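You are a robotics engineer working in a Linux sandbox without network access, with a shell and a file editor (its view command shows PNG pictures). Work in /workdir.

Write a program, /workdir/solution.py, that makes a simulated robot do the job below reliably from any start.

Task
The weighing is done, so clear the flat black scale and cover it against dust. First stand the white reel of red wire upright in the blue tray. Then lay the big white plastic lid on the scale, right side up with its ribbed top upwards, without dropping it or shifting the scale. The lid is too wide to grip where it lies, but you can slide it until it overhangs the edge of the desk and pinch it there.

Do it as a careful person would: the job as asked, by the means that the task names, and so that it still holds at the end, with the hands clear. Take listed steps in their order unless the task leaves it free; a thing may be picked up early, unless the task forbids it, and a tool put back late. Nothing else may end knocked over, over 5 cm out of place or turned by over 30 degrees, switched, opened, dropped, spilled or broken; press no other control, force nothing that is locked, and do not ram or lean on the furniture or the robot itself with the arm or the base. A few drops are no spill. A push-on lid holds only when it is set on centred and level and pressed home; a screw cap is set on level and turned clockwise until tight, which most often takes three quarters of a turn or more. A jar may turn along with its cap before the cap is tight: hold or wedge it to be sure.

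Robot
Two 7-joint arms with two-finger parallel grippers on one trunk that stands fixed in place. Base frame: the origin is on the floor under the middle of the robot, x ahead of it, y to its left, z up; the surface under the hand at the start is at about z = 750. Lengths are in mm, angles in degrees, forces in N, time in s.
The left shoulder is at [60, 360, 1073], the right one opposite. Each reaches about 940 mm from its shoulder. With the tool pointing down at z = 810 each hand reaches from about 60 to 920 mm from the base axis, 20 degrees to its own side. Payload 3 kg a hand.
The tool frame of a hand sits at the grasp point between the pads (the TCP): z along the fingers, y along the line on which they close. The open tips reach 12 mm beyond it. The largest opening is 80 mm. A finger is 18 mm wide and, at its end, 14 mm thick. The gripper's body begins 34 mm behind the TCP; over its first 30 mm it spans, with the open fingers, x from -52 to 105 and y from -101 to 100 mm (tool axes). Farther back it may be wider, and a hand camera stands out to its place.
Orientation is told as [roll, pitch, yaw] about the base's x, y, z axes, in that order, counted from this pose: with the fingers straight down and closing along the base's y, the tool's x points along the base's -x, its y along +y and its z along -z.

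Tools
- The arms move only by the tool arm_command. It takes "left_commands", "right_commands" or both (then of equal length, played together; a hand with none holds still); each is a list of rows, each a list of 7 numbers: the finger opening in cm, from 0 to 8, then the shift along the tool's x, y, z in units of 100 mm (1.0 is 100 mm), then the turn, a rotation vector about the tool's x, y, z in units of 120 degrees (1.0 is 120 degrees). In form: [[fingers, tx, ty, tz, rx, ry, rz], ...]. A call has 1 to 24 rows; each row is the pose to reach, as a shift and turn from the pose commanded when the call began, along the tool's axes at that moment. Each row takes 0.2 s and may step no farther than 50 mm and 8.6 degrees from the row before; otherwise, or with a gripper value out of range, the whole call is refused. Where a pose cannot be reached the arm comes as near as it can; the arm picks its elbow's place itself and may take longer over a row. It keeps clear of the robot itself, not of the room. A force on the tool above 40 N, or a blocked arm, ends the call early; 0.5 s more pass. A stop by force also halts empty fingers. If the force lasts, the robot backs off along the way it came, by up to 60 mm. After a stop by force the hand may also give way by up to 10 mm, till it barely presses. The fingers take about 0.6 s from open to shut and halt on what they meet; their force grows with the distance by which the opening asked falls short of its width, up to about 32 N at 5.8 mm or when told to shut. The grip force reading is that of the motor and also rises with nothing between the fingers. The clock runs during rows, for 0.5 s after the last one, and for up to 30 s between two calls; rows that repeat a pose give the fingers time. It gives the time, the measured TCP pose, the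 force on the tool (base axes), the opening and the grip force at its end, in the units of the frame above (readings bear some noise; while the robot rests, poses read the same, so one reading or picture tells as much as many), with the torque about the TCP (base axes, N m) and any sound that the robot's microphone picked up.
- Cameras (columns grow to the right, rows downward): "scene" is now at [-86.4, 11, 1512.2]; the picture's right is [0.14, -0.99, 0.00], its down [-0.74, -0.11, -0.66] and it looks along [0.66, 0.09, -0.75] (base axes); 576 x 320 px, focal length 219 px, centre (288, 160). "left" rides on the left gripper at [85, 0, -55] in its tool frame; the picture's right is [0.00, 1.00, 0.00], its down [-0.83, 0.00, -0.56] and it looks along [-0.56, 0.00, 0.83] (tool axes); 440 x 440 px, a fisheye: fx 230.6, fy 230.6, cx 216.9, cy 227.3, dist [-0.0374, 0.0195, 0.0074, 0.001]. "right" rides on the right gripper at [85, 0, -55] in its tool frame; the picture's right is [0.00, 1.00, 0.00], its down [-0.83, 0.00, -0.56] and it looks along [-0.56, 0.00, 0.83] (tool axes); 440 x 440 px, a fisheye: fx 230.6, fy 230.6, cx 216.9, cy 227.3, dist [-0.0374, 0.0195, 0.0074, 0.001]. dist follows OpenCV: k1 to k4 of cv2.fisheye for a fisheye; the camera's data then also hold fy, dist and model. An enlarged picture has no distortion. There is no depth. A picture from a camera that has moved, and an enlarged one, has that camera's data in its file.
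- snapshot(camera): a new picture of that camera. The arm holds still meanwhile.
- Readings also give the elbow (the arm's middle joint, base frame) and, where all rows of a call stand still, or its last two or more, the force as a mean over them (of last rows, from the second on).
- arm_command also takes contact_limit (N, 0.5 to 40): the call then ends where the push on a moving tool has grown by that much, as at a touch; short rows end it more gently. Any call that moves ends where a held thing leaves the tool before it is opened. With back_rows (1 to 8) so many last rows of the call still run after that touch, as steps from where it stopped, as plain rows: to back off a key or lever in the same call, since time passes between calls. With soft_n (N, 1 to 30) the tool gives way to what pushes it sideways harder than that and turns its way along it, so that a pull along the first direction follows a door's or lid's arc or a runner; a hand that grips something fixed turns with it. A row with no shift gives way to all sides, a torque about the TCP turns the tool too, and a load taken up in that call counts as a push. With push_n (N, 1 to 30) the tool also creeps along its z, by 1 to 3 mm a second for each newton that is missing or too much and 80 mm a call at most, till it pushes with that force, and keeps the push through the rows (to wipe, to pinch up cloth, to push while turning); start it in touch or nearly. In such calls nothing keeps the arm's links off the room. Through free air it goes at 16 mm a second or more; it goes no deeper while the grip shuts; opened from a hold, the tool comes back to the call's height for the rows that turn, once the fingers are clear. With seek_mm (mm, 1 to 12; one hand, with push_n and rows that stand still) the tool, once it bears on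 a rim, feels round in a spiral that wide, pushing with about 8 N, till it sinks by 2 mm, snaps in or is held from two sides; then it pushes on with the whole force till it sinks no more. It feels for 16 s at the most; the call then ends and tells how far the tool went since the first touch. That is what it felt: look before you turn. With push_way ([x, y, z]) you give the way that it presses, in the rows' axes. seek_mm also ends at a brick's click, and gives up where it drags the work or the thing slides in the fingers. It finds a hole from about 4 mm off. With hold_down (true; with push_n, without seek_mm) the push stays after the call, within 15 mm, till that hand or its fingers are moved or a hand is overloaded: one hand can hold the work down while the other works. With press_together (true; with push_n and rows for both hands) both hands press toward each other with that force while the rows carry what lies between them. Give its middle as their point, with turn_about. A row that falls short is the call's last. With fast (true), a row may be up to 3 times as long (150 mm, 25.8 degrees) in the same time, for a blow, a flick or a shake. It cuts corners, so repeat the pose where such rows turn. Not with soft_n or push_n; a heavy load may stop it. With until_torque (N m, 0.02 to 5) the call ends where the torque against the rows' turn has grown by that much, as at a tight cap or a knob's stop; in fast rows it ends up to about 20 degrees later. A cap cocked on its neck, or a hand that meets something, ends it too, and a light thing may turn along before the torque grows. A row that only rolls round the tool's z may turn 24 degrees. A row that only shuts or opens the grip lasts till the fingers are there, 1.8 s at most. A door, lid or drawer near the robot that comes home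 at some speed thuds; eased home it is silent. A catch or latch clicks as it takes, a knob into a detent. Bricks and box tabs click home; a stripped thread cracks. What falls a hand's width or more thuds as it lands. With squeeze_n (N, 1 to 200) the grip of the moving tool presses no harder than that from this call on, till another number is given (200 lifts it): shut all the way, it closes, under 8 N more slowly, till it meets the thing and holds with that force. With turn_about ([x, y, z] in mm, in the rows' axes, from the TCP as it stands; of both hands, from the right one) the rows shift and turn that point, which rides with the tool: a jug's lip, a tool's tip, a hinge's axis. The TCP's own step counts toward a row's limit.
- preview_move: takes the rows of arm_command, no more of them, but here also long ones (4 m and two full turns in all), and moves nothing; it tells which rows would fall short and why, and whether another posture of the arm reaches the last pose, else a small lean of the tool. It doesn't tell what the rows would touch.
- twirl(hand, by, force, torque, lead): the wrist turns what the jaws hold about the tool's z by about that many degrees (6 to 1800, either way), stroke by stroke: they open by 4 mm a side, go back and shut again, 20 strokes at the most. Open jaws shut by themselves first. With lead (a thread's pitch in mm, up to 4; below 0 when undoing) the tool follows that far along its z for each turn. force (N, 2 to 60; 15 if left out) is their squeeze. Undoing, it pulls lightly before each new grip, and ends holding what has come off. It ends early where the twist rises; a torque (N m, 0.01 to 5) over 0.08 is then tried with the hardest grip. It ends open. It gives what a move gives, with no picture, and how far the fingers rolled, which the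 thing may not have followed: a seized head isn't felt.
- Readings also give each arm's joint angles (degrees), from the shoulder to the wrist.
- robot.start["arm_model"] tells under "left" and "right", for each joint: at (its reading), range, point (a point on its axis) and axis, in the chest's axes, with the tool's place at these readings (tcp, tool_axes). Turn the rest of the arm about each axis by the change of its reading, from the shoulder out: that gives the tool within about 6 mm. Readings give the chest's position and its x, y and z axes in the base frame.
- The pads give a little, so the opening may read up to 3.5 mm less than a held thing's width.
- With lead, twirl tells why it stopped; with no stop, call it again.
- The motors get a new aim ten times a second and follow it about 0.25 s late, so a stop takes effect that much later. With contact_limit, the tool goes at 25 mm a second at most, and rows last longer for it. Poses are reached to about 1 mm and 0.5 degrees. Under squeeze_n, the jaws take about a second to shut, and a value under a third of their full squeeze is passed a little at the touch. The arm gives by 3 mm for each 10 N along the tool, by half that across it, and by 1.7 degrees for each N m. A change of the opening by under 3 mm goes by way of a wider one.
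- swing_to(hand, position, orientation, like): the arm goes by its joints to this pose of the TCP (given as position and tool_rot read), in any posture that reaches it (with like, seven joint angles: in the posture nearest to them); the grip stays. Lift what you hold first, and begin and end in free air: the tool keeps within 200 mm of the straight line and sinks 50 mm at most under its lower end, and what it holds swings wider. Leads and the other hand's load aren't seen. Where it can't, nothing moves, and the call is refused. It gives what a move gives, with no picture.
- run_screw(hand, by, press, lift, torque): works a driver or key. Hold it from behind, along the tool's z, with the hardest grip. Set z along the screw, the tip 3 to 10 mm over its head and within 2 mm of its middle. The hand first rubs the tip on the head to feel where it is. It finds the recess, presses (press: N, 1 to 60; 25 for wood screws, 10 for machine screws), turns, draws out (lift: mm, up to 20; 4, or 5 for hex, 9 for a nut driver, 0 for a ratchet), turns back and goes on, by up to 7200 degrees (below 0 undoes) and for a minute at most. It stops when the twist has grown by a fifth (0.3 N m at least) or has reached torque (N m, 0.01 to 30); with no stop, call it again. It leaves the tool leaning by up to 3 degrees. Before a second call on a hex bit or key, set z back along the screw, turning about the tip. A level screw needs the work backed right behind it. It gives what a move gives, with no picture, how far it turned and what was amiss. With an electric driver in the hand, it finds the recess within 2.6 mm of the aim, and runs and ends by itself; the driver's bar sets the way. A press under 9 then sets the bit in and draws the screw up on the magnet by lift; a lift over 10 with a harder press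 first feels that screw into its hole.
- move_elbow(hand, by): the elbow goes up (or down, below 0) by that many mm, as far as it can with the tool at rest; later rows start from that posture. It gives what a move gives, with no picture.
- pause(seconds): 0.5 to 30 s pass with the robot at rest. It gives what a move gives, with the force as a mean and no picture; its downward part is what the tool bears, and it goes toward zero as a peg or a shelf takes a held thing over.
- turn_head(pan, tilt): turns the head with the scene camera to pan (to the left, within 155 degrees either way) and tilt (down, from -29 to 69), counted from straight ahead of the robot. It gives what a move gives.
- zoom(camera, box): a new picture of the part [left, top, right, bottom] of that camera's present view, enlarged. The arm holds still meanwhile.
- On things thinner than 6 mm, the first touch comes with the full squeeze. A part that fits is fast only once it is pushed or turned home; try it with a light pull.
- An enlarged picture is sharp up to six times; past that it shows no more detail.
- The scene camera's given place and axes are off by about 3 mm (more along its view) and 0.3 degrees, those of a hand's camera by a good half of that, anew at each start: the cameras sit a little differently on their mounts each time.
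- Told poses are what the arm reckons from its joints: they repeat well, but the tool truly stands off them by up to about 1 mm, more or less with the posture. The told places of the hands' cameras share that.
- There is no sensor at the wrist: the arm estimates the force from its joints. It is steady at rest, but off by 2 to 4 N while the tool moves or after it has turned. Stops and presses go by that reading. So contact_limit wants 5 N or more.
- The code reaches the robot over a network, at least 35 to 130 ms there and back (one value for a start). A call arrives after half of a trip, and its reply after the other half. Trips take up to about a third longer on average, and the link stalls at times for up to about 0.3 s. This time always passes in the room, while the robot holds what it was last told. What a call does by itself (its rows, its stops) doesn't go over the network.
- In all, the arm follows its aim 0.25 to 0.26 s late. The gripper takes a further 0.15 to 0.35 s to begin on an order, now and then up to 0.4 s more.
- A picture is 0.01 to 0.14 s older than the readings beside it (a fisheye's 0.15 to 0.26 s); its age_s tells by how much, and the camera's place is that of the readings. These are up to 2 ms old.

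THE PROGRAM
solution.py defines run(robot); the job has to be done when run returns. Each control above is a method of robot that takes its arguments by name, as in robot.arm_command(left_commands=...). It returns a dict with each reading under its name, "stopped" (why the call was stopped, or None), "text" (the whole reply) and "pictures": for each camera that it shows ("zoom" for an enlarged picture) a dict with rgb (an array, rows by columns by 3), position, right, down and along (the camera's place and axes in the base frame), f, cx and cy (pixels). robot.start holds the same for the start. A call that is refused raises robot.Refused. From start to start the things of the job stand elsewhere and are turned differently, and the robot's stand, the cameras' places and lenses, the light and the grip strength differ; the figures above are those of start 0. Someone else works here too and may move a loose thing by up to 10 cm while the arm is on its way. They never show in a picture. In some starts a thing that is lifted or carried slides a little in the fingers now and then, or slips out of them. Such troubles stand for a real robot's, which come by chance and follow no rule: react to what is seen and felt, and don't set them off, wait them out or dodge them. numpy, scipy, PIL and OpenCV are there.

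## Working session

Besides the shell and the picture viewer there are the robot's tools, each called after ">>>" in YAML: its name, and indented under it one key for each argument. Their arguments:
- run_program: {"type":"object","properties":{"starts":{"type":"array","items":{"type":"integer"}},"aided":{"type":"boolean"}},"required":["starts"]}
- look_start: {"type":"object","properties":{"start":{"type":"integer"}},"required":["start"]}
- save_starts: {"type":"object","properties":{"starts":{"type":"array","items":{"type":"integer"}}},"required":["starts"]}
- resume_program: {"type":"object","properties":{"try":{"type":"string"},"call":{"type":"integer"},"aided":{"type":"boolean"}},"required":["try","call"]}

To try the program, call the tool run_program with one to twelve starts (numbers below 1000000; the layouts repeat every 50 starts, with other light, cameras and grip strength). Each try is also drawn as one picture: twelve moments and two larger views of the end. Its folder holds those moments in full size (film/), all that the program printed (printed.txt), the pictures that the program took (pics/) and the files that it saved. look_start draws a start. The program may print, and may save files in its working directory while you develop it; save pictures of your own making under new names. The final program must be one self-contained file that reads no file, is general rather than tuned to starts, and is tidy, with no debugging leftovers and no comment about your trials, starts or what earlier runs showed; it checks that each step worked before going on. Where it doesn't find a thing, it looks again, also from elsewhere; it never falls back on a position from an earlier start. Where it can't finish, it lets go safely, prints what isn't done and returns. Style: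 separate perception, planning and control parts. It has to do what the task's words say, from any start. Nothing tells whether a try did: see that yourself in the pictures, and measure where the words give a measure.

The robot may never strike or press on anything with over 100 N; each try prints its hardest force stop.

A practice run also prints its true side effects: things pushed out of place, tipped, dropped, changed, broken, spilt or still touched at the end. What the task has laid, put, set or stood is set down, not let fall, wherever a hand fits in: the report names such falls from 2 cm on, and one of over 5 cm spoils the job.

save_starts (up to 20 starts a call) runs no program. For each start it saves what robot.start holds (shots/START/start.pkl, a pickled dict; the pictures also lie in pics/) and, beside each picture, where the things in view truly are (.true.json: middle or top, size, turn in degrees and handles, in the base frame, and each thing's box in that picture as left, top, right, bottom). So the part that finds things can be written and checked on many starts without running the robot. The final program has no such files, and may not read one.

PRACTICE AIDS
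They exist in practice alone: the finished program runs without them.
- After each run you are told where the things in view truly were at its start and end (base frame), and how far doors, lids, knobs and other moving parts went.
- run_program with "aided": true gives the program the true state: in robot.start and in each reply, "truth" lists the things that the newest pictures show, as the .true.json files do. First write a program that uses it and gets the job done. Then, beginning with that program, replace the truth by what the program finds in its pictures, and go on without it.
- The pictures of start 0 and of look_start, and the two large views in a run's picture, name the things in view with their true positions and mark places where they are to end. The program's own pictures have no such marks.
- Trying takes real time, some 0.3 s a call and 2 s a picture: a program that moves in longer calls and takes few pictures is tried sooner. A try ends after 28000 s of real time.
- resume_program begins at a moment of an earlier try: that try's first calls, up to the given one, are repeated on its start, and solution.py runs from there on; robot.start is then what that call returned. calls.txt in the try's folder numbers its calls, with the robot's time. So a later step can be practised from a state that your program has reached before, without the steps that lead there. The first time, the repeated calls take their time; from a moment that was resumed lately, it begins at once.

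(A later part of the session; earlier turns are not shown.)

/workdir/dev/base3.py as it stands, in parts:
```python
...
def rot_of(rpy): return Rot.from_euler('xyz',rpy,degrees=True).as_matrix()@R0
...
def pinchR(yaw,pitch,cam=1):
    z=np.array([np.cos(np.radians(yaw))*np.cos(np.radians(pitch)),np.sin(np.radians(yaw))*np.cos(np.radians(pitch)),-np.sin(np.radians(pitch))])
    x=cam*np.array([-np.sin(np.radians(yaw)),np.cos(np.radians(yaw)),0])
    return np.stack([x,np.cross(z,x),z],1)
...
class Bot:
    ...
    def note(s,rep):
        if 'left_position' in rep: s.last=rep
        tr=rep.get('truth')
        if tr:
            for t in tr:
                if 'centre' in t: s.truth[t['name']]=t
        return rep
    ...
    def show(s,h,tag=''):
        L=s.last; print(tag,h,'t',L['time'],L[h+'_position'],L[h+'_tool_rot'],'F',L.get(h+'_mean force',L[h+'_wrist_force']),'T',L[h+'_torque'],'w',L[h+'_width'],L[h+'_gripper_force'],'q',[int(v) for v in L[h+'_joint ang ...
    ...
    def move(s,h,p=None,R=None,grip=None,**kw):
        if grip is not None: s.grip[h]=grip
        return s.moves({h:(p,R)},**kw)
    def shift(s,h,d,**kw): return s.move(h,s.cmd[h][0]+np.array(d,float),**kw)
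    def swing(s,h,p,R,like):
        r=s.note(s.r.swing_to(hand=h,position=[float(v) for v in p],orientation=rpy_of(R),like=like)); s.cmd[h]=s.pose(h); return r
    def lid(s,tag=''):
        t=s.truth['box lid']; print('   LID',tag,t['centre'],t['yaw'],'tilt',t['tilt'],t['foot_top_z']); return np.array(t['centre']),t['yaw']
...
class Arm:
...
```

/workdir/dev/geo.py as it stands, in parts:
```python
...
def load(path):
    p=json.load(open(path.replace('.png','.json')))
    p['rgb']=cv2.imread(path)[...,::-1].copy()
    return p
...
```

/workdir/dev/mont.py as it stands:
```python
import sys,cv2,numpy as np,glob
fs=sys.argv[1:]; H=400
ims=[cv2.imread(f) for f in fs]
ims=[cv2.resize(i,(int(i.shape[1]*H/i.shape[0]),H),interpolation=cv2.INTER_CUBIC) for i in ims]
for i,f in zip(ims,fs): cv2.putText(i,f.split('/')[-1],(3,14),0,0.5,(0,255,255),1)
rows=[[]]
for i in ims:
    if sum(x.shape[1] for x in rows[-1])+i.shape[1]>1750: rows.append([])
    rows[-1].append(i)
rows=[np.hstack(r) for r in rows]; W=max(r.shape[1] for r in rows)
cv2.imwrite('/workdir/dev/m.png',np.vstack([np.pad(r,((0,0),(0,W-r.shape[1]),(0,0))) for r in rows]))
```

View /workdir/dev/m.png

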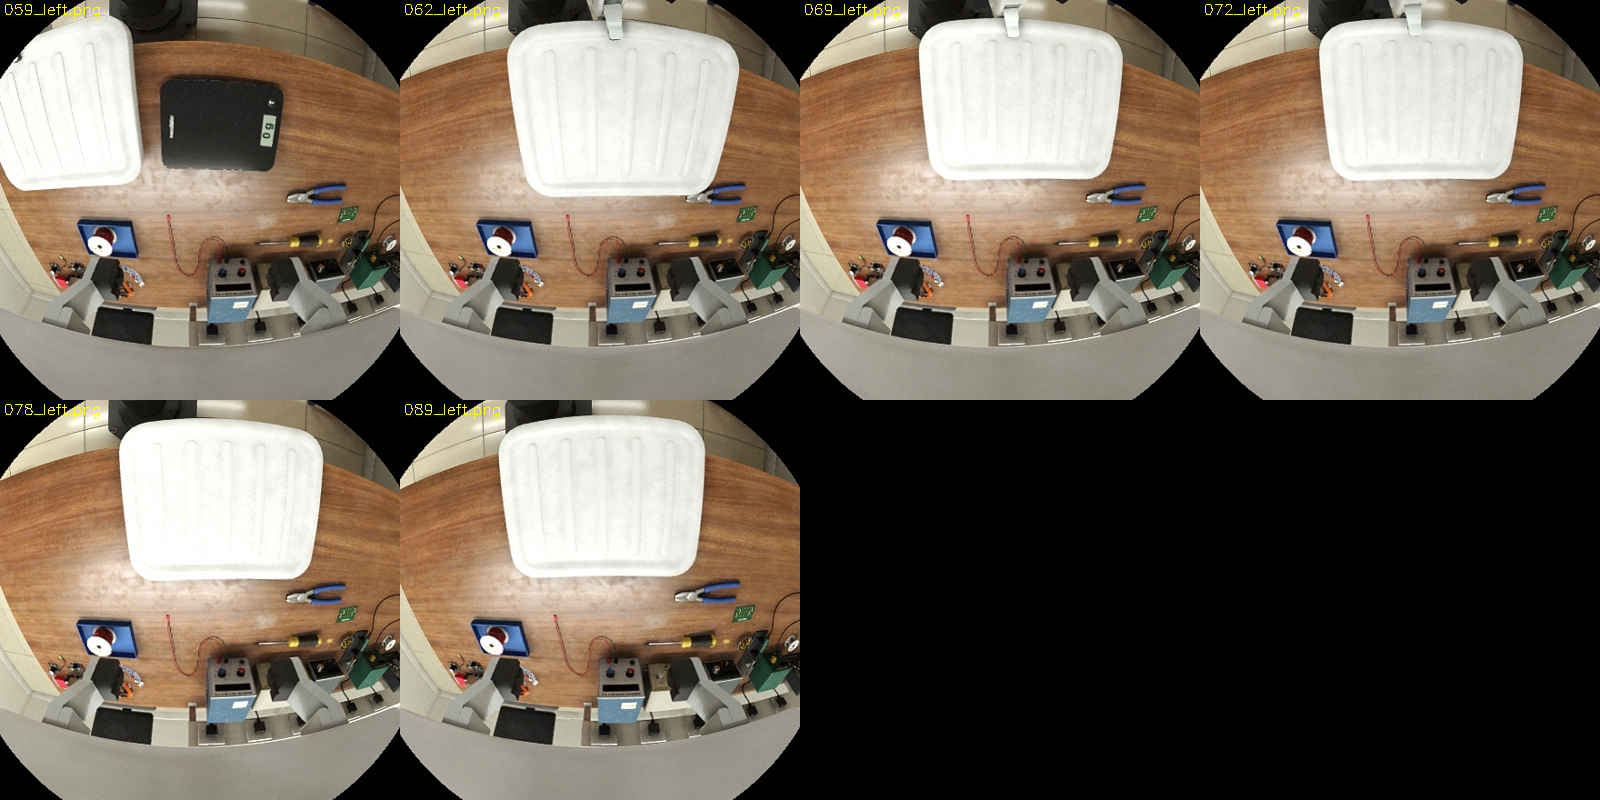

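```bash
cd /workdir; cat dev/base3.py > solution.py; cat >> solution.py <<'EOF'
def run(robot):
    b=Bot(robot); s=np.array([510,270,759.]); xe=350; hx,hy=150,180
    def btn(r):
        for t in r.get('truth') or []:
            if 'button' in t['name']: print('   BTN',t.get('now'))
    c,yaw=b.lid()
    ty=s[1]-10
    psi=np.degrees(np.arcsin(max(0,ty-205)/350)); off=130*np.tan(np.radians(psi))
    ex=c[0]-hx; P=pinchR(psi,11); H=pinchR(psi,35)
    b.move('right',[ex+2,c[1]-off,860],H,grip=80); b.show('right')
    b.move('right',[ex+2,c[1]-off,768],H,step=15); b.show('right'); b.lid()
    b.move('right',[ex+21,c[1]-off,769],P,step=5,turn=4,hold=1); b.show('right'); b.lid()
    b.move('right',grip=0,hold=1,squeeze_n=7); b.show('right'); b.lid()
    b.move('right',grip=0,hold=2,squeeze_n=200); b.show('right'); b.lid()
    p0=b.cmd['right'][0]
    b.move('right',p0+[0,0,45],pinchR(psi,5),step=8); b.show('right'); b.lid()
    b.move('right',p0+[0,0,62],pinchR(psi,1),step=8,hold=1); b.show('right'); b.lid()
    b.move('left',[s[0]+10,s[1]-50,1080]); b.note(robot.snapshot(camera='left'))
    ty-=off
    b.move('right',[xe+5,ty,p0[2]+62],step=20,hold=1); b.show('right'); b.lid()
    for x,z,pitch in ((5,815,4),(0,800,7),(-8,787,9),(-13,780,11)):
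        btn(b.move('right',[xe+x,ty,z],pinchR(psi,pitch),step=4,turn=1,hold=1)); b.show('right'); b.lid()
    w=b.last['right_width']
    for k in range(1,9):
        btn(b.move('right',grip=w+4*k)); b.show('right'); b.lid()
    b.move('right',grip=80,hold=2); b.show('right'); c,_=b.lid()
    ex=c[0]-hx
    b.move('right',[ex+2,ty,772],H,step=5,turn=4); b.show('right'); b.lid()
    b.move('right',[ex+2,ty,860],H,step=15); b.show('right'); b.lid()
    b.move('right',[350,60,900],pinchR(0,25)); b.show('right')
    b.note(robot.snapshot(camera='left'))
    b.move('left',[450,560,1100]); b.show('left')
    A=Arm(robot.start,'right') if 'arm_model' in robot.start else None
    D=rot_of([0,0,0])
    b.swing('right',[400,100,950],D,[55,5,0,130,0,50,55]); b.show('right')
    c,_=b.lid()
    b.move('right',[c[0]-hx-25,c[1],880],D); b.show('right')
    if 'reach' in b.last['text']: return
    b.move('right',[c[0]-hx-25,c[1],768],D,step=20); b.show('right')
    if 'reach' in b.last['text']: return
    b.move('right',[s[0]-6-hx-9,c[1],768],D,step=4,hold=2); b.show('right'); b.lid()
    b.shift('right',[-12,0,0]); b.shift('right',[0,0,100]);  b.lid()
    b.move('right',[s[0]+10,s[1]-50,1080]); b.note(robot.snapshot(camera='right')); b.lid()
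EOF
```

```text
(no output)
```

>>> resume_program:
  try: "016_start19"
  call: 35
  aided: true

```text
start 19: the program ran to its end; ended at 131 s after 36 calls; force stops 0; side effects: none; picture: runs/017_start19/film.png
truly, at the start (base frame, mm): red wire reel middle [510.0, 252.0, 791.0], turned -90.0 degrees; blue board tray top [790.0, 0.0, 752.0], turned -90.0 degrees; box lid middle [552.0, -202.0, 762.0], turned -91.0 degrees; parts scale middle [510.0, 270.0, 759.0], turned -180.0 degrees; parts scale tare button middle [455.0, 356.0, 769.0], slid to -0.0 (shut 0.0, open 2.0); pliers middle [643.0, 518.0, 758.0], turned -84.0 degrees; blue board tray middle [790.0, 0.0, 761.0], turned -90.0 degrees; bench supply voltage knob middle [846.0, 296.0, 812.0], turned to 0.0 degrees (shut 0.0, open 270.0); bench supply current limit knob middle [846.0, 345.0, 812.0], turned to 135.0 degrees (shut 0.0, open 270.0); black supply lead middle [837.0, 222.0, 752.0]; red supply lead middle [844.0, 216.0, 752.0]
truly, at the end (base frame, mm): red wire reel middle [782.0, -9.0, 775.0], turned -118.0 degrees; blue board tray top [790.0, 0.0, 752.0], turned -90.0 degrees; box lid middle [504.0, 260.0, 765.0], turned -90.0 degrees; pliers middle [643.0, 518.0, 758.0], turned -84.0 degrees; bench supply voltage knob middle [846.0, 296.0, 812.0], turned to 0.0 degrees (shut 0.0, open 270.0); bench supply current limit knob middle [846.0, 345.0, 812.0], turned to 135.0 degrees (shut 0.0, open 270.0); practice board middle [710.0, 660.0, 753.0], turned -82.0 degrees
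truly, parts that move: parts scale tare button slides from 0 (shut) to 2 (open) mm: -0 at the start, -0 to 0.7 on the way, 0.7 at the end; bench supply voltage knob turns from 0 (shut) to 270 (open) degrees: 0 at the start, 0 to 0 on the way, 0 at the end; bench supply current limit knob turns from 0 (shut) to 270 (open) degrees: 135 at the start, 135 to 135 on the way, 135 at the end
 765.0] -88.0 tilt 1 [751.0, 779.0]
   BTN 0.7
 right t 102.7 [336.3, 238.9, 779.6] [78.7, -0.1, -81.2] F [-2.97, -1.09, 4.15] T [-0.18, 0.17, 0.0] w 34.9 0.1 q [74, 51, 5, 102, -105, 74, -116] stop None heard: click
   LID  [459.0, 264.0, 765.0] -88.0 tilt 1 [751.0, 778.0]
   BTN 0.7
 right t 103.7 [336.4, 238.9, 779.6] [78.7, -0.1, -81.2] F [-3.4, -0.6, 4.6] T [-0.18, 0.13, -0.07] w 38.9 0.0 q [74, 51, 5, 102, -105, 74, -116] stop None
   LID  [459.0, 264.0, 765.0] -88.0 tilt 1 [751.0, 778.0]
   BTN 0.7
 right t 104.7 [336.4, 238.9, 779.6] [78.7, -0.1, -81.2] F [-3.29, -0.56, 4.63] T [-0.23, 0.21, 0.0] w 42.9 0.0 q [74, 51, 5, 102, -105, 74, -116] stop None
   LID  [459.0, 264.0, 765.0] -88.0 tilt 1 [751.0, 778.0]
 right t 106.3 [336.4, 238.9, 779.6] [78.7, -0.1, -81.2] F [-3.23, -0.59, 4.87] T [-0.2, 0.16, -0.1] w 79.9 0.0 q [74, 51, 5, 102, -105, 74, -116] stop None
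   LID  [459.0, 264.0, 765.0] -88.0 tilt 1 [751.0, 778.0]
 right t 108.2 [310.9, 239.4, 771.7] [54.8, 0.1, -80.9] F [-1.0, 1.6, 0.3] T [-0.4, -0.35, -0.21] w 79.9 0.1 q [65, 45, 12, 105, -95, 55, -127] stop None
   LID  [459.0, 264.0, 765.0] -88.0 tilt 1 [751.0, 778.0]
 right t 110.0 [310.5, 238.4, 859.8] [54.8, 0.1, -80.9] F [-2.5, 1.2, 1.0] T [-0.21, -0.26, -0.43] w 79.9 0.0 q [63, 33, 14, 111, -89, 55, -134] stop None
   LID  [459.0, 264.0, 765.0] -88.0 tilt 1 [751.0, 778.0]
 right t 111.6 [349.3, 59.3, 899.6] [64.8, 0.3, -89.8] F [-2.5, 2.3, 2.5] T [-0.34, 0.08, -0.42] w 79.9 0.1 q [60, 13, 10, 140, -96, 60, -119] stop None
 left t 114.1 [450.0, 561.0, 1098.7] [0.6, 0.6, 1.0] F [0.4, 1.0, 1.4] T [-0.19, 0.06, 0.06] w 79.6 0.0 q [-8, -20, -16, 135, -7, 65, -20] stop None
 right t 119.0 [400.2, 99.9, 949.8] [0.1, 0.1, 0.2] F [-3.1, 1.8, -0.6] T [-0.16, -0.24, -0.02] w 79.9 0.2 q [54, 12, -1, 121, 0, 46, 53] stop None
   LID  [459.0, 264.0, 765.0] -88.0 tilt 1 [751.0, 778.0]
 right t 120.7 [284.4, 264.4, 879.3] [-0.2, 0.1, 0.0] F [-2.3, -0.5, -1.6] T [0.04, -0.15, 0.07] w 79.9 0.1 q [69, 33, 1, 100, 0, 46, 70] stop None
 right t 122.5 [284.7, 264.1, 768.4] [-0.2, -0.1, -0.3] F [-2.3, 0.7, -0.2] T [-0.03, -0.08, 0.13] w 79.9 0.1 q [69, 45, 1, 98, -1, 36, 71] stop None
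 right t 126.7 [345.8, 264.7, 768.3] [-0.2, -0.1, -0.2] F [-3.6, -0.08, -1.91] T [-0.24, -0.27, -0.02] w 79.9 0.3 q [64, 48, 0, 91, -1, 39, 66] stop None
   LID  [504.0, 260.0, 765.0] -90.0 tilt 1 [751.0, 778.0]
   LID  [504.0, 260.0, 765.0] -90.0 tilt 1 [751.0, 778.0]
   LID  [504.0, 260.0, 765.0] -90.0 tilt 1 [751.0, 778.0]
```

```bash
cd /workdir; head -48 runs/017_start19/printed.txt | cut -c1-220
```

```text
   LID  [466.0, -57.0, 762.0] -90.0 tilt 0 [750.0, 773.0]
 right t 68.2 [317.0, -77.4, 859.9] [54.9, -0.1, -81.0] F [-0.7, 1.1, 1.9] T [-0.24, 0.02, -0.17] w 80.0 0.1 q [61, 0, -2, 162, -117, 45, -108] stop None
 right t 70.2 [317.0, -77.5, 767.5] [55.0, -0.2, -81.1] F [-2.5, 0.8, 1.9] T [-0.16, -0.17, -0.07] w 80.0 0.1 q [65, 21, -3, 155, -125, 52, -92] stop None
   LID  [466.0, -57.0, 762.0] -90.0 tilt 0 [750.0, 773.0]
 right t 72.2 [335.6, -77.9, 769.3] [78.9, 0.0, -81.2] F [-1.9, 0.6, 0.0] T [-0.31, -0.18, -0.25] w 80.0 0.1 q [73, 34, -1, 152, -118, 81, -82] stop None
   LID  [466.0, -57.0, 762.0] -90.0 tilt 0 [750.0, 773.0]
 right t 78.0 [335.7, -77.9, 768.8] [79.2, 0.0, -81.2] F [-2.28, 0.64, -0.29] T [-0.25, -0.52, -0.35] w 15.6 6.8 q [73, 34, -1, 152, -118, 81, -82] stop None
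   LID  [466.0, -57.0, 763.0] -90.0 tilt 0 [750.0, 776.0]
 right t 79.2 [335.9, -77.9, 768.9] [79.7, 0.0, -81.2] F [-1.94, 0.83, -0.3] T [-0.29, -0.62, -0.26] w 15.0 25.4 q [73, 35, -1, 152, -117, 82, -82] stop None
   LID  [467.0, -57.0, 763.0] -90.0 tilt 0 [750.0, 776.0]
 right t 81.5 [336.2, -78.0, 813.4] [84.7, 0.0, -81.3] F [-2.3, -0.2, 0.6] T [-0.38, -0.22, -0.38] w 8.6 26.4 q [75, 28, -1, 156, -115, 86, -84] stop None
   LID  [463.0, -55.0, 785.0] -89.0 tilt 9 [750.0, 820.0]
 right t 82.9 [336.4, -77.7, 830.9] [88.7, 0.2, -81.3] F [-2.6, -0.2, -1.6] T [-0.14, 0.24, -0.21] w 8.5 26.3 q [76, 28, -1, 157, -114, 90, -84] stop None
   LID  [465.0, -54.0, 811.0] -89.0 tilt 6 [782.0, 839.0]
 right t 89.2 [354.4, 239.6, 830.5] [88.7, 0.1, -81.2] F [-2.3, 1.3, 1.6] T [-0.39, 0.44, -0.16] w 8.4 26.1 q [77, 48, 2, 104, -108, 81, -116] stop None
   LID  [483.0, 264.0, 809.0] -89.0 tilt 6 [781.0, 838.0]
   BTN -0.0
 right t 90.8 [354.6, 238.8, 814.6] [85.8, 0.2, -81.2] F [-2.6, -1.1, -1.5] T [-0.27, 0.24, -0.02] w 8.4 25.9 q [76, 49, 3, 103, -107, 79, -116] stop None
   LID  [482.0, 263.0, 787.0] -89.0 tilt 9 [752.0, 821.0]
   BTN -0.0
 right t 92.3 [350.1, 239.0, 800.1] [84.7, 0.0, -81.3] F [-3.2, 1.0, 1.7] T [-0.04, -0.78, -0.22] w 9.0 26.3 q [76, 51, 3, 102, -107, 79, -115] stop None
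   LID  [477.0, 264.0, 778.0] -89.0 tilt 6 [750.0, 806.0]
   BTN -0.0
 right t 93.9 [341.8, 238.9, 787.3] [82.6, 0.2, -81.0] F [-3.3, 1.7, 4.1] T [-0.1, -0.73, -0.49] w 10.3 25.8 q [75, 51, 4, 102, -106, 77, -115] stop None
   LID  [468.0, 264.0, 772.0] -88.0 tilt 4 [750.0, 794.0]
   BTN -0.0
 right t 95.3 [337.0, 238.8, 779.9] [80.6, 0.1, -81.1] F [-1.2, 2.6, 4.0] T [-0.26, -0.61, -0.28] w 11.1 25.9 q [75, 52, 5, 102, -105, 76, -115] stop None
   LID  [462.0, 264.0, 769.0] -88.0 tilt 2 [751.0, 786.0]
   BTN -0.0
 right t 96.6 [336.9, 238.9, 779.1] [79.0, -0.2, -81.2] F [-1.99, 1.84, 2.31] T [-0.22, 0.0, -0.27] w 15.4 0.0 q [74, 51, 5, 102, -105, 75, -116] stop None
   LID  [461.0, 265.0, 768.0] -88.0 tilt 2 [751.0, 784.0]
   BTN -0.0
 right t 97.9 [336.9, 238.8, 779.9] [79.1, -0.2, -81.2] F [-2.84, 0.62, 2.75] T [-0.25, 0.19, -0.24] w 19.6 0.7 q [74, 51, 5, 102, -105, 75, -116] stop None
   LID  [461.0, 265.0, 767.0] -88.0 tilt 1 [751.0, 783.0]
   BTN 0.2
 right t 99.2 [337.0, 238.8, 779.7] [79.1, -0.2, -81.2] F [-3.2, 0.14, 4.26] T [-0.17, 0.23, -0.21] w 23.7 0.6 q [74, 51, 5, 102, -105, 75, -116] stop None
   LID  [461.0, 264.0, 766.0] -88.0 tilt 1 [751.0, 780.0]
   BTN 0.2
 right t 100.5 [337.0, 238.8, 779.6] [79.1, -0.2, -81.2] F [-3.39, 0.13, 4.67] T [-0.18, 0.25, -0.15] w 26.8 0.1 q [74, 51, 5, 102, -105, 75, -116] stop None
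   LID  [460.0, 264.0, 765.0] -88.0 tilt 1 [751.0, 780.0]
   BTN 0.4
 right t 101.5 [336.3, 238.9, 779.6] [78.7, -0.1, -81.2] F [-2.8, -0.97, 3.8] T [-0.1, 0.16, 0.09] w 30.9 0.5 q [74, 51, 5, 102, -105, 74, -116] stop None
   LID  [459.0, 264.0, 765.0] -88.0 tilt 1 [751.0, 779.0]
   BTN 0.7
 right t 102.7 [336.3, 238.9, 779.6] [78.7, -0.1, -81.2] F [-2.97, -1.09, 4.15] T [-0.18, 0.17, 0.0] w 34.9 0.1 q [74, 51, 5, 102, -105, 74, -116] stop None heard: click
   LID  [459.0, 264.0, 765.0] -88.0 tilt 1 [751.0, 778.0]
   BTN 0.7
 right t 103.7 [336.4, 238.9, 779.6] [78.7, -0.1, -81.2] F [-3.4, -0.6, 4.6] T [-0.18, 0.13, -0.07] w 38.9 0.0 q [74, 51, 5, 102, -105, 74, -116] stop None
```

View /workdir/runs/017_start19/film.png

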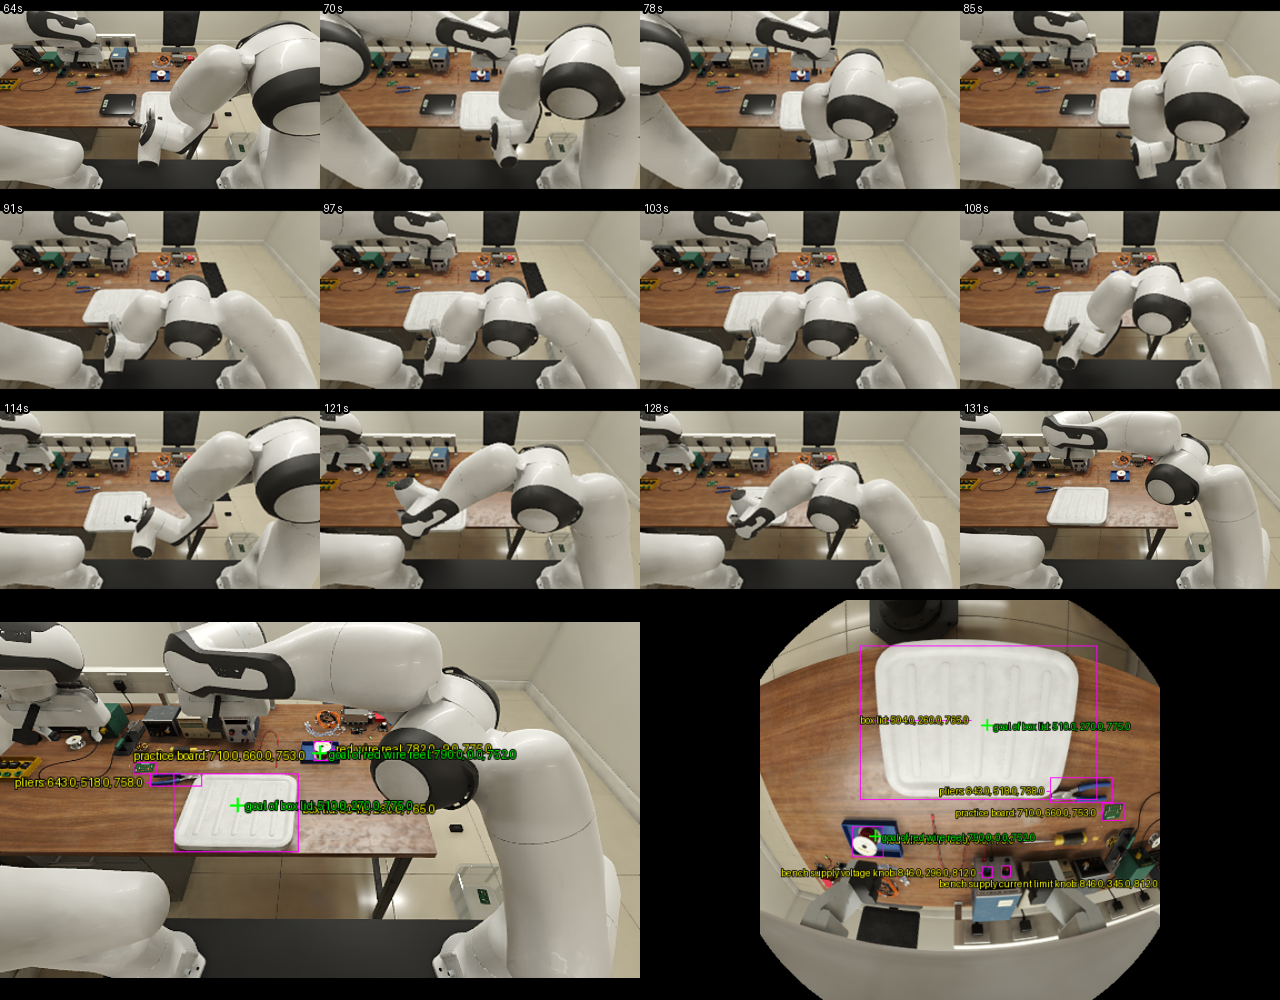

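```bash
cd /workdir; python dev/mont.py shots/19/pics/000_left.png shots/0/pics/000_left.png shots/3/pics/000_left.png shots/7/pics/000_left.png  shots/19/pics/000_right.png shots/0/pics/000_right.png shots/3/pics/000_right.png shots/7/pics/000_right.png; python - <<'EOF'
import pickle,json
for s in range(30):
    p=pickle.load(open(f'shots/{s}/start.pkl','rb'))
    t={x['name']:x for x in json.load(open(f'shots/{s}/pics/000_scene.true.json'))['things'] if 'centre' in x}
    g=lambda n:(t[n]['centre'][:2],t[n]['yaw']) if n in t else None
    print(s,p['left_position'],p['right_position'],p['head pan, tilt'] if 'head pan, tilt' in p else '', 'scale',g('parts scale'),'lid',g('box lid'))
EOF
```

```text
0 [499.5, 255.4, 1042.5] [618.6, -321.1, 1001.8] [8.1, 48.4] scale ([560.0, 170.0], 180.0) lid ([575.0, -194.0], 105.0)
1 [528.5, 251.8, 1022.9] [612.7, -184.6, 1031.3] [-7.0, 54.2] scale ([510.0, 220.0], 180.0) lid ([486.0, -180.0], 76.0)
2 [511.7, 221.4, 1020.6] [546.4, -226.3, 1056.5] [-12.4, 46.6] scale ([560.0, 220.0], 180.0) lid ([570.0, -186.0], 94.0)
3 [596.5, 272.7, 1077.5] [572.2, -205.5, 1057.9] [-22.8, 55.3] scale ([610.0, 220.0], 180.0) lid ([607.0, -246.0], -86.0)
4 [575.8, 200.9, 1075.8] [618.2, -183.4, 1013.6] [-26.5, 47.9] scale ([510.0, 170.0], -180.0) lid ([479.0, -161.0], -101.0)
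5 [434.8, 322.4, 1020.1] [653.4, -122.0, 1028.1] [-8.2, 52.9] scale ([560.0, 270.0], -180.0) lid ([539.0, -115.0], 73.0)
6 [496.6, 203.0, 1075.8] [606.7, -159.9, 1032.5] [-25.1, 57.8] scale ([510.0, 220.0], 180.0) lid ([501.0, -249.0], -102.0)
7 [531.0, 239.2, 1077.4] [493.8, -230.2, 1031.3] [-7.6, 42.7] scale ([610.0, 220.0], 180.0) lid ([627.0, -238.0], 5.0)
8 [516.4, 218.2, 1044.6] [492.8, -181.9, 1055.4] [1.5, 42.0] scale ([510.0, 170.0], 180.0) lid ([477.0, -207.0], 179.0)
9 [527.8, 284.6, 1095.8] [639.0, -201.0, 1024.9] [11.5, 58.2] scale ([610.0, 270.0], 180.0) lid ([611.0, -119.0], 95.0)
10 [486.3, 286.8, 1077.6] [602.2, -187.4, 1009.8] [-15.6, 41.9] scale ([560.0, 220.0], 180.0) lid ([559.0, -188.0], -114.0)
11 [599.9, 255.9, 1094.5] [664.1, -216.3, 1069.1] [-16.9, 44.7] scale ([560.0, 220.0], 180.0) lid ([592.0, -119.0], -100.0)
12 [558.9, 308.4, 1013.6] [407.9, -45.7, 1057.3] [-10.1, 59.1] scale ([510.0, 270.0], -180.0) lid ([521.0, -71.0], 92.0)
13 [583.3, 267.4, 1011.3] [557.1, -201.3, 993.4] [4.9, 43.8] scale ([610.0, 220.0], 180.0) lid ([615.0, -122.0], -171.0)
14 [501.6, 211.0, 994.0] [568.2, -225.1, 1060.7] [-0.6, 44.6] scale ([560.0, 220.0], 180.0) lid ([608.0, -233.0], 94.0)
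15 [477.8, 225.1, 1092.1] [608.4, -154.2, 1039.3] [-8.0, 57.0] scale ([560.0, 220.0], 180.0) lid ([559.0, -203.0], 170.0)
16 [563.2, 287.0, 1021.1] [616.0, -317.1, 1046.5] [-7.0, 44.9] scale ([560.0, 170.0], 180.0) lid ([599.0, -279.0], -82.0)
17 [597.4, 251.1, 1014.0] [626.4, -195.7, 1001.3] [-7.1, 40.9] scale ([560.0, 220.0], 180.0) lid ([541.0, -163.0], 101.0)
18 [631.8, 219.6, 1068.3] [475.1, -219.6, 1022.6] [2.9, 42.2] scale ([510.0, 170.0], -180.0) lid ([493.0, -300.0], 84.0)
19 [464.9, 232.7, 993.6] [628.0, -178.7, 1097.0] [7.6, 45.1] scale ([510.0, 270.0], -180.0) lid ([552.0, -202.0], -91.0)
20 [450.3, 297.6, 1071.3] [494.3, -144.4, 1041.8] [0.6, 51.7] scale ([510.0, 220.0], 180.0) lid ([516.0, -120.0], 93.0)
21 [506.9, 235.4, 1070.4] [591.2, -151.7, 1013.5] [-20.2, 39.9] scale ([560.0, 220.0], 180.0) lid ([559.0, -217.0], -99.0)
22 [552.4, 237.4, 1007.4] [559.3, -214.0, 1031.7] [-2.3, 47.5] scale ([560.0, 170.0], 180.0) lid ([508.0, -289.0], 89.0)
23 [523.2, 219.0, 1011.0] [525.7, -137.3, 1033.7] [1.2, 43.5] scale ([510.0, 220.0], 180.0) lid ([478.0, -247.0], -83.0)
24 [590.6, 336.9, 1031.3] [580.5, -211.9, 1060.2] [11.9, 49.6] scale ([560.0, 220.0], 180.0) lid ([569.0, -112.0], 101.0)
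25 [539.9, 309.8, 1012.9] [661.4, -167.7, 1027.5] [14.5, 52.7] scale ([610.0, 220.0], -180.0) lid ([600.0, -96.0], 86.0)
26 [485.8, 262.3, 1099.3] [519.5, -124.4, 997.4] [-8.3, 53.5] scale ([610.0, 220.0], 180.0) lid ([610.0, -139.0], -73.0)
27 [547.2, 316.7, 1085.2] [666.3, -159.6, 1055.9] [-19.7, 55.1] scale ([560.0, 270.0], 180.0) lid ([600.0, -197.0], -93.0)
28 [519.7, 290.2, 1027.1] [518.9, -204.7, 1013.0] [7.0, 38.7] scale ([610.0, 220.0], 180.0) lid ([593.0, -218.0], 104.0)
29 [517.6, 281.2, 1029.6] [562.7, -158.8, 1048.9] [-4.6, 45.7] scale ([610.0, 270.0], 180.0) lid ([615.0, -101.0], -3.0)
```

View /workdir/dev/m.png

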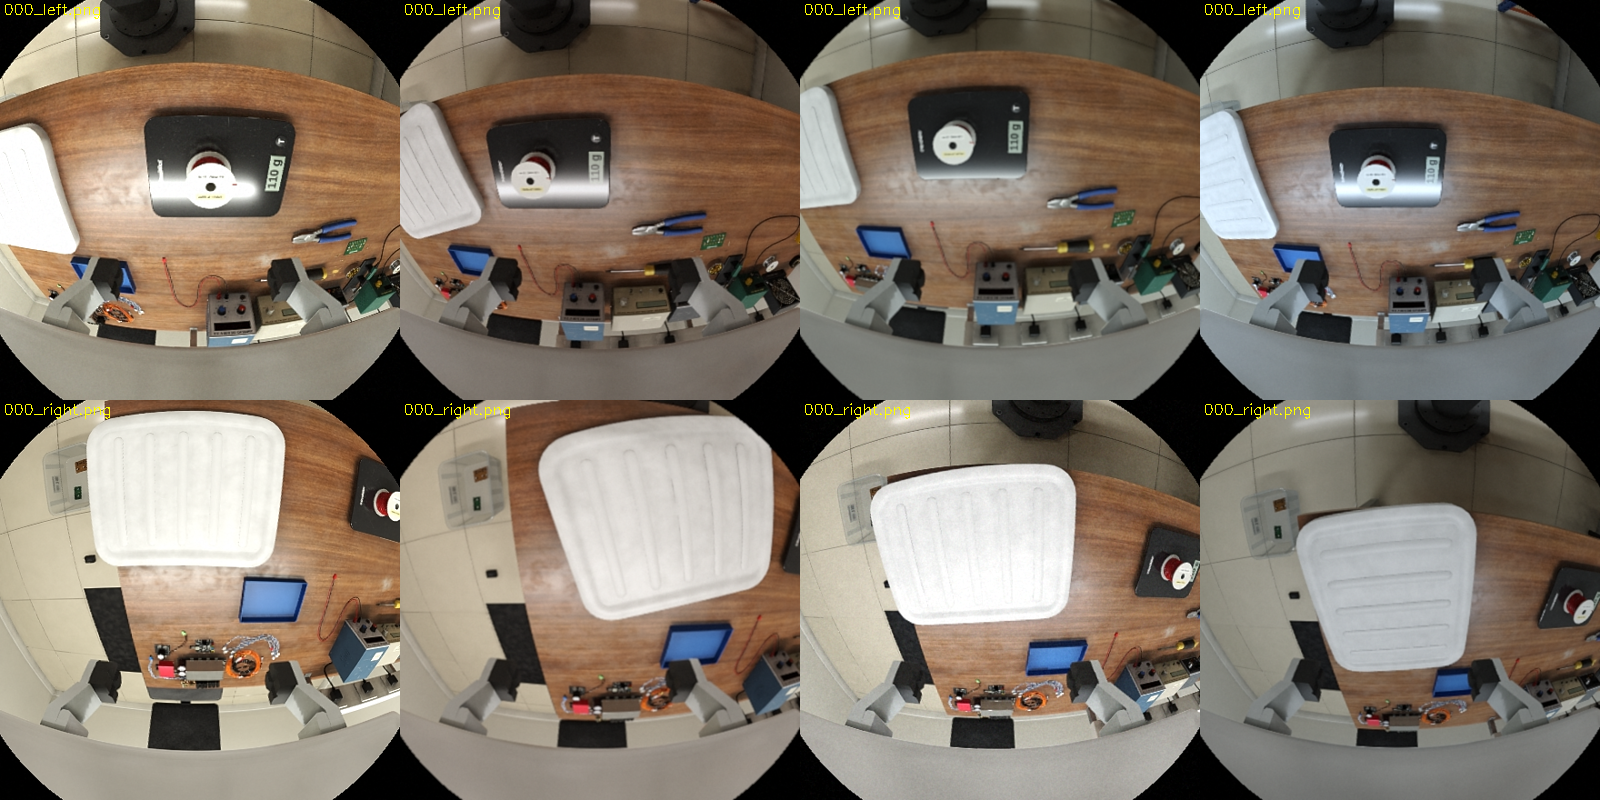

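```bash
cd /workdir; sed -n 34,62p runs/017_start19/calls.txt | tr '\n' ';'; cat dev/base3.py > solution.py; cat >> solution.py <<'EOF'
def run(robot):
    b=Bot(robot); s=np.array([510,270,759.]); xe=350; hx,hy=150,180
    b.show('right')
    psi=9.0
    p=b.cmd['right'][0]; P=pinchR(psi,11)
    b.move('right',[p[0]-5,p[1],771],P,grip=80); b.show('right')
    b.move('right',[p[0]-5,p[1],778],P,grip=80); b.show('right')
    b.move('right',grip=0,hold=1,squeeze_n=7); b.show('right'); b.lid()
    b.move('right',grip=0,hold=2,squeeze_n=200); b.show('right'); b.lid()
    p0=b.cmd['right'][0]
    b.move('right',p0+[10,0,40],pinchR(psi,5),step=8); b.show('right'); b.lid()
    b.move('right',p0+[10,0,62],pinchR(psi,1),step=8,hold=1); b.show('right'); b.lid()
    b.shift('right',[0,-300,0],step=20); b.lid()
    b.note(robot.snapshot(camera='left'))
    robot.zoom(camera='left',box=[150,50,350,250])
EOF
```

```text
34 63.9 s swing_to;35 66.7 s arm_command;36 68.2 s arm_command;37 70.2 s arm_command;38 72.2 s arm_command;39 78.0 s arm_command;40 79.2 s arm_command;41 81.5 s arm_command;42 82.9 s arm_command;43 85.0 s arm_command;44 85.1 s snapshot;45 89.2 s arm_command;46 90.8 s arm_command;47 92.3 s arm_command;48 93.9 s arm_command;49 95.3 s arm_command;50 96.6 s arm_command;51 97.9 s arm_command;52 99.2 s arm_command;53 100.5 s arm_command;54 101.5 s arm_command;55 102.7 s arm_command;56 103.7 s arm_command;57 104.7 s arm_command;58 106.3 s arm_command;59 108.2 s arm_command;60 110.0 s arm_command;61 111.6 s arm_command;62 111.7 s snapshot;
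```

>>> resume_program:
  try: "017_start19"
  call: 58
  aided: true

```text
start 19: the program ran to its end; ended at 122 s after 9 calls; force stops 0; side effects: white box lid is still touched; picture: runs/018_start19/film.png
truly, at the start (base frame, mm): red wire reel middle [510.0, 252.0, 791.0], turned -90.0 degrees; blue board tray top [790.0, 0.0, 752.0], turned -90.0 degrees; box lid middle [552.0, -202.0, 762.0], turned -91.0 degrees; parts scale middle [510.0, 270.0, 759.0], turned -180.0 degrees; parts scale tare button middle [455.0, 356.0, 769.0], slid to -0.0 (shut 0.0, open 2.0); pliers middle [643.0, 518.0, 758.0], turned -84.0 degrees; blue board tray middle [790.0, 0.0, 761.0], turned -90.0 degrees; bench supply voltage knob middle [846.0, 296.0, 812.0], turned to 0.0 degrees (shut 0.0, open 270.0); bench supply current limit knob middle [846.0, 345.0, 812.0], turned to 135.0 degrees (shut 0.0, open 270.0); black supply lead middle [837.0, 222.0, 752.0]; red supply lead middle [844.0, 216.0, 752.0]
truly, at the end (base frame, mm): red wire reel middle [782.0, -9.0, 775.0], turned -118.0 degrees; blue board tray top [790.0, 0.0, 752.0], turned -90.0 degrees; box lid middle [467.0, -25.0, 823.0], turned -84.0 degrees; parts scale middle [510.0, 270.0, 759.0], turned -180.0 degrees; parts scale tare button middle [455.0, 356.0, 769.0], slid to -0.0 (shut 0.0, open 2.0); supply lead plug middle [720.0, 165.0, 753.0], turned -90.0 degrees; bench supply voltage knob middle [846.0, 296.0, 812.0], turned to 0.0 degrees (shut 0.0, open 270.0); bench supply current limit knob middle [846.0, 345.0, 812.0], turned to 135.0 degrees (shut 0.0, open 270.0)
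truly, parts that move: parts scale tare button slides from 0 (shut) to 2 (open) mm: -0 at the start, -0 to 0.7 on the way, -0 at the end; bench supply voltage knob turns from 0 (shut) to 270 (open) degrees: 0 at the start, 0 to 0 on the way, 0 at the end; bench supply current limit knob turns from 0 (shut) to 270 (open) degrees: 135 at the start, 135 to 135 on the way, 135 at the end
 right t 106.3 [336.3, 238.8, 779.6] [78.7, -0.1, -81.2] F [-3.23, -0.59, 4.87] T [-0.2, 0.16, -0.1] w 79.9 0.1 q [74, 51, 5, 102, -105, 74, -116] stop None
 right t 107.1 [332.0, 239.0, 771.0] [79.3, 0.3, -80.7] F [-2.9, 1.4, 2.8] T [-0.17, 0.24, -0.31] w 79.9 0.1 q [75, 52, 5, 102, -106, 75, -115] stop None
 right t 107.9 [331.9, 238.8, 778.3] [79.2, 0.3, -80.7] F [-2.3, 2.3, 2.2] T [-0.33, 0.0, -0.49] w 79.9 0.0 q [75, 51, 5, 103, -105, 75, -115] stop None
 right t 113.7 [332.0, 238.9, 778.0] [79.5, 0.2, -80.7] F [-2.14, 1.69, 1.9] T [-0.13, -0.15, -0.18] w 13.2 7.5 q [75, 51, 5, 103, -105, 75, -115] stop None
   LID  [459.0, 264.0, 768.0] -88.0 tilt 2 [751.0, 785.0]
 right t 114.9 [331.7, 238.9, 778.3] [80.2, 0.2, -80.7] F [-2.8, 0.31, 1.89] T [0.01, -0.4, -0.29] w 12.4 25.1 q [75, 52, 5, 102, -106, 76, -115] stop None
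   LID  [459.0, 264.0, 768.0] -88.0 tilt 2 [751.0, 785.0]
 right t 116.7 [341.2, 238.8, 817.7] [84.6, 0.2, -80.9] F [-3.8, 1.4, -1.5] T [-0.24, 0.17, -0.46] w 7.9 14.4 q [76, 48, 4, 105, -106, 78, -116] stop None
   LID  [464.0, 274.0, 791.0] -84.0 tilt 8 [758.0, 825.0]
 right t 118.1 [341.6, 239.3, 840.2] [88.9, 0.2, -80.9] F [-3.1, 0.4, -0.8] T [-0.28, 0.31, -0.35] w 7.9 14.0 q [78, 47, 2, 106, -107, 82, -116] stop None
   LID  [466.0, 275.0, 824.0] -84.0 tilt 4 [801.0, 847.0]
   LID  [466.0, -25.0, 823.0] -84.0 tilt 4 [800.0, 846.0]
```

```bash
cd /workdir; ls runs/018_start19/pics; python dev/mont.py runs/018_start19/pics/*.png
```

```text
086_left.json
086_left.png
087_zoom.json
087_zoom.png
```

View /workdir/dev/m.png

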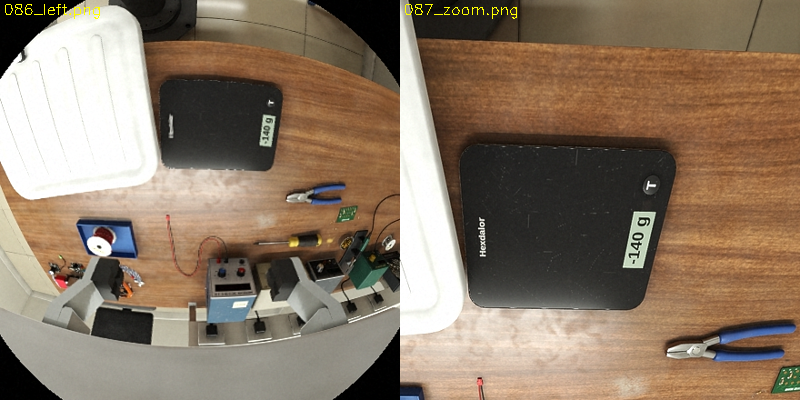

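```bash
cd /workdir; cat dev/base3.py > solution.py; cat >> solution.py <<'EOF'
def run(robot):
    b=Bot(robot)
    def btn(r):
        return [t.get('now') for t in r.get('truth') or [] if 'button' in t['name']]
    for k in range(26):
        r=b.shift('right',[0,0,-0.3],hold=1)
        print(k,r['right_position'][2],btn(r),'click' in r['text'],b.truth['box lid']['foot_top_z'])
EOF
```

```text
(no output)
```

>>> resume_program:
  try: "017_start19"
  call: 52
  aided: true

```text
start 19: the program ran to its end; ended at 125 s after 26 calls; force stops 0; side effects: none; picture: runs/019_start19/film.png
truly, at the start (base frame, mm): red wire reel middle [510.0, 252.0, 791.0], turned -90.0 degrees; blue board tray top [790.0, 0.0, 752.0], turned -90.0 degrees; box lid middle [552.0, -202.0, 762.0], turned -91.0 degrees; parts scale middle [510.0, 270.0, 759.0], turned -180.0 degrees; parts scale tare button middle [455.0, 356.0, 769.0], slid to -0.0 (shut 0.0, open 2.0); pliers middle [643.0, 518.0, 758.0], turned -84.0 degrees; blue board tray middle [790.0, 0.0, 761.0], turned -90.0 degrees; bench supply voltage knob middle [846.0, 296.0, 812.0], turned to 0.0 degrees (shut 0.0, open 270.0); bench supply current limit knob middle [846.0, 345.0, 812.0], turned to 135.0 degrees (shut 0.0, open 270.0); black supply lead middle [837.0, 222.0, 752.0]; red supply lead middle [844.0, 216.0, 752.0]
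truly, at the end (base frame, mm): red wire reel middle [782.0, -9.0, 775.0], turned -118.0 degrees; blue board tray top [790.0, 0.0, 752.0], turned -90.0 degrees; box lid middle [461.0, 265.0, 765.0], turned -88.0 degrees; parts scale middle [510.0, 270.0, 759.0], turned 180.0 degrees; parts scale tare button middle [455.0, 356.0, 768.0], slid to 0.7 (shut 0.0, open 2.0); pliers middle [643.0, 518.0, 758.0], turned -84.0 degrees; bench supply voltage knob middle [846.0, 296.0, 812.0], turned to 0.0 degrees (shut 0.0, open 270.0); bench supply current limit knob middle [846.0, 345.0, 812.0], turned to 135.0 degrees (shut 0.0, open 270.0)
truly, parts that move: parts scale tare button slides from 0 (shut) to 2 (open) mm: -0 at the start, -0 to 0.7 on the way, 0.7 at the end; bench supply voltage knob turns from 0 (shut) to 270 (open) degrees: 0 at the start, 0 to 0 on the way, 0 at the end; bench supply current limit knob turns from 0 (shut) to 270 (open) degrees: 135 at the start, 135 to 135 on the way, 135 at the end
0 779.6 [0.2] False [751.0, 780.0]
1 778.3 [0.2] False [751.0, 780.0]
2 778.5 [0.2] False [751.0, 780.0]
3 778.5 [0.2] False [751.0, 780.0]
4 778.5 [0.2] False [751.0, 780.0]
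5 777.0 [0.3] False [751.0, 779.0]
6 777.2 [0.2] False [751.0, 779.0]
7 777.1 [0.2] False [751.0, 779.0]
8 777.1 [0.2] False [751.0, 779.0]
9 776.2 [0.3] False [751.0, 779.0]
10 776.2 [0.3] False [751.0, 779.0]
11 776.2 [0.3] False [751.0, 779.0]
12 775.4 [0.5] True [751.0, 778.0]
13 775.3 [0.5] False [751.0, 778.0]
14 774.5 [0.7] False [751.0, 778.0]
15 774.5 [0.7] False [751.0, 778.0]
16 774.5 [0.7] False [751.0, 778.0]
17 774.5 [0.7] False [751.0, 778.0]
18 773.6 [0.7] False [751.0, 778.0]
19 773.6 [0.7] False [751.0, 778.0]
20 773.6 [0.7] False [751.0, 778.0]
21 772.3 [0.7] False [751.0, 778.0]
22 772.3 [0.7] False [751.0, 778.0]
23 772.3 [0.7] False [751.0, 778.0]
24 771.5 [0.7] False [751.0, 778.0]
25 771.5 [0.7] False [751.0, 778.0]
```

```bash
cd /workdir; cat dev/base3.py > solution.py; cat >> solution.py <<'EOF'
def run(robot):
    b=Bot(robot); xe=350; psi=9.0
    def btn(r):
        print([t.get('now') for t in r.get('truth') or [] if 'button' in t['name']],'click' in r['text'],r['right_width'],b.truth['box lid']['centre'],b.truth['box lid']['foot_top_z'])
    ty=239.3-34
    b.move('right',[xe+5,ty,830.5],step=20,hold=1)
    for x,z,pitch in ((5,815,4),(0,800,7),(-8,787,9),(-13,780,11)):
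        btn(b.move('right',[xe+x,ty,z],pinchR(psi,pitch),step=4,turn=1,hold=1))
    w=b.last['right_width']
    for k in range(1,9):
        btn(b.move('right',grip=w+4*k))
    btn(b.move('right',grip=80,hold=2))
EOF
```

```text
(no output)
```

>>> resume_program:
  try: "017_start19"
  call: 45
  aided: true

```text
start 19: the program ran to its end; ended at 109 s after 14 calls; force stops 0; side effects: none; picture: runs/020_start19/film.png
truly, at the start (base frame, mm): red wire reel middle [510.0, 252.0, 791.0], turned -90.0 degrees; blue board tray top [790.0, 0.0, 752.0], turned -90.0 degrees; box lid middle [552.0, -202.0, 762.0], turned -91.0 degrees; parts scale middle [510.0, 270.0, 759.0], turned -180.0 degrees; parts scale tare button middle [455.0, 356.0, 769.0], slid to -0.0 (shut 0.0, open 2.0); pliers middle [643.0, 518.0, 758.0], turned -84.0 degrees; blue board tray middle [790.0, 0.0, 761.0], turned -90.0 degrees; bench supply voltage knob middle [846.0, 296.0, 812.0], turned to 0.0 degrees (shut 0.0, open 270.0); bench supply current limit knob middle [846.0, 345.0, 812.0], turned to 135.0 degrees (shut 0.0, open 270.0); black supply lead middle [837.0, 222.0, 752.0]; red supply lead middle [844.0, 216.0, 752.0]
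truly, at the end (base frame, mm): red wire reel middle [782.0, -9.0, 775.0], turned -118.0 degrees; blue board tray top [790.0, 0.0, 752.0], turned -90.0 degrees; box lid middle [459.0, 234.0, 764.0], turned -86.0 degrees; parts scale middle [510.0, 270.0, 759.0], turned -180.0 degrees; parts scale tare button middle [455.0, 356.0, 769.0], slid to 0.2 (shut 0.0, open 2.0); bench supply voltage knob middle [846.0, 296.0, 812.0], turned to 0.0 degrees (shut 0.0, open 270.0); bench supply current limit knob middle [846.0, 345.0, 812.0], turned to 135.0 degrees (shut 0.0, open 270.0); pliers middle [643.0, 518.0, 758.0], turned -84.0 degrees
truly, parts that move: parts scale tare button slides from 0 (shut) to 2 (open) mm: -0 at the start, -0 to 0.2 on the way, 0.2 at the end; bench supply voltage knob turns from 0 (shut) to 270 (open) degrees: 0 at the start, 0 to 0 on the way, 0 at the end; bench supply current limit knob turns from 0 (shut) to 270 (open) degrees: 135 at the start, 135 to 135 on the way, 135 at the end
[-0.0] False 23.6 [480.0, 235.0, 781.0] [750.0, 813.0]
[-0.0] False 9.2 [475.0, 235.0, 778.0] [750.0, 806.0]
[-0.0] False 10.4 [466.0, 235.0, 772.0] [750.0, 794.0]
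[-0.0] False 11.3 [461.0, 235.0, 769.0] [751.0, 787.0]
[-0.0] False 15.5 [460.0, 235.0, 768.0] [751.0, 785.0]
[-0.0] False 19.8 [460.0, 234.0, 767.0] [751.0, 782.0]
[-0.0] False 23.9 [459.0, 234.0, 766.0] [751.0, 780.0]
[-0.0] False 27.1 [459.0, 234.0, 765.0] [751.0, 780.0]
[0.0] False 31.2 [459.0, 234.0, 765.0] [751.0, 779.0]
[0.2] False 35.2 [459.0, 234.0, 764.0] [750.0, 778.0]
[0.2] False 39.2 [459.0, 234.0, 764.0] [750.0, 778.0]
[0.2] False 43.2 [459.0, 234.0, 764.0] [750.0, 778.0]
[0.2] False 80.0 [459.0, 234.0, 764.0] [750.0, 778.0]
```

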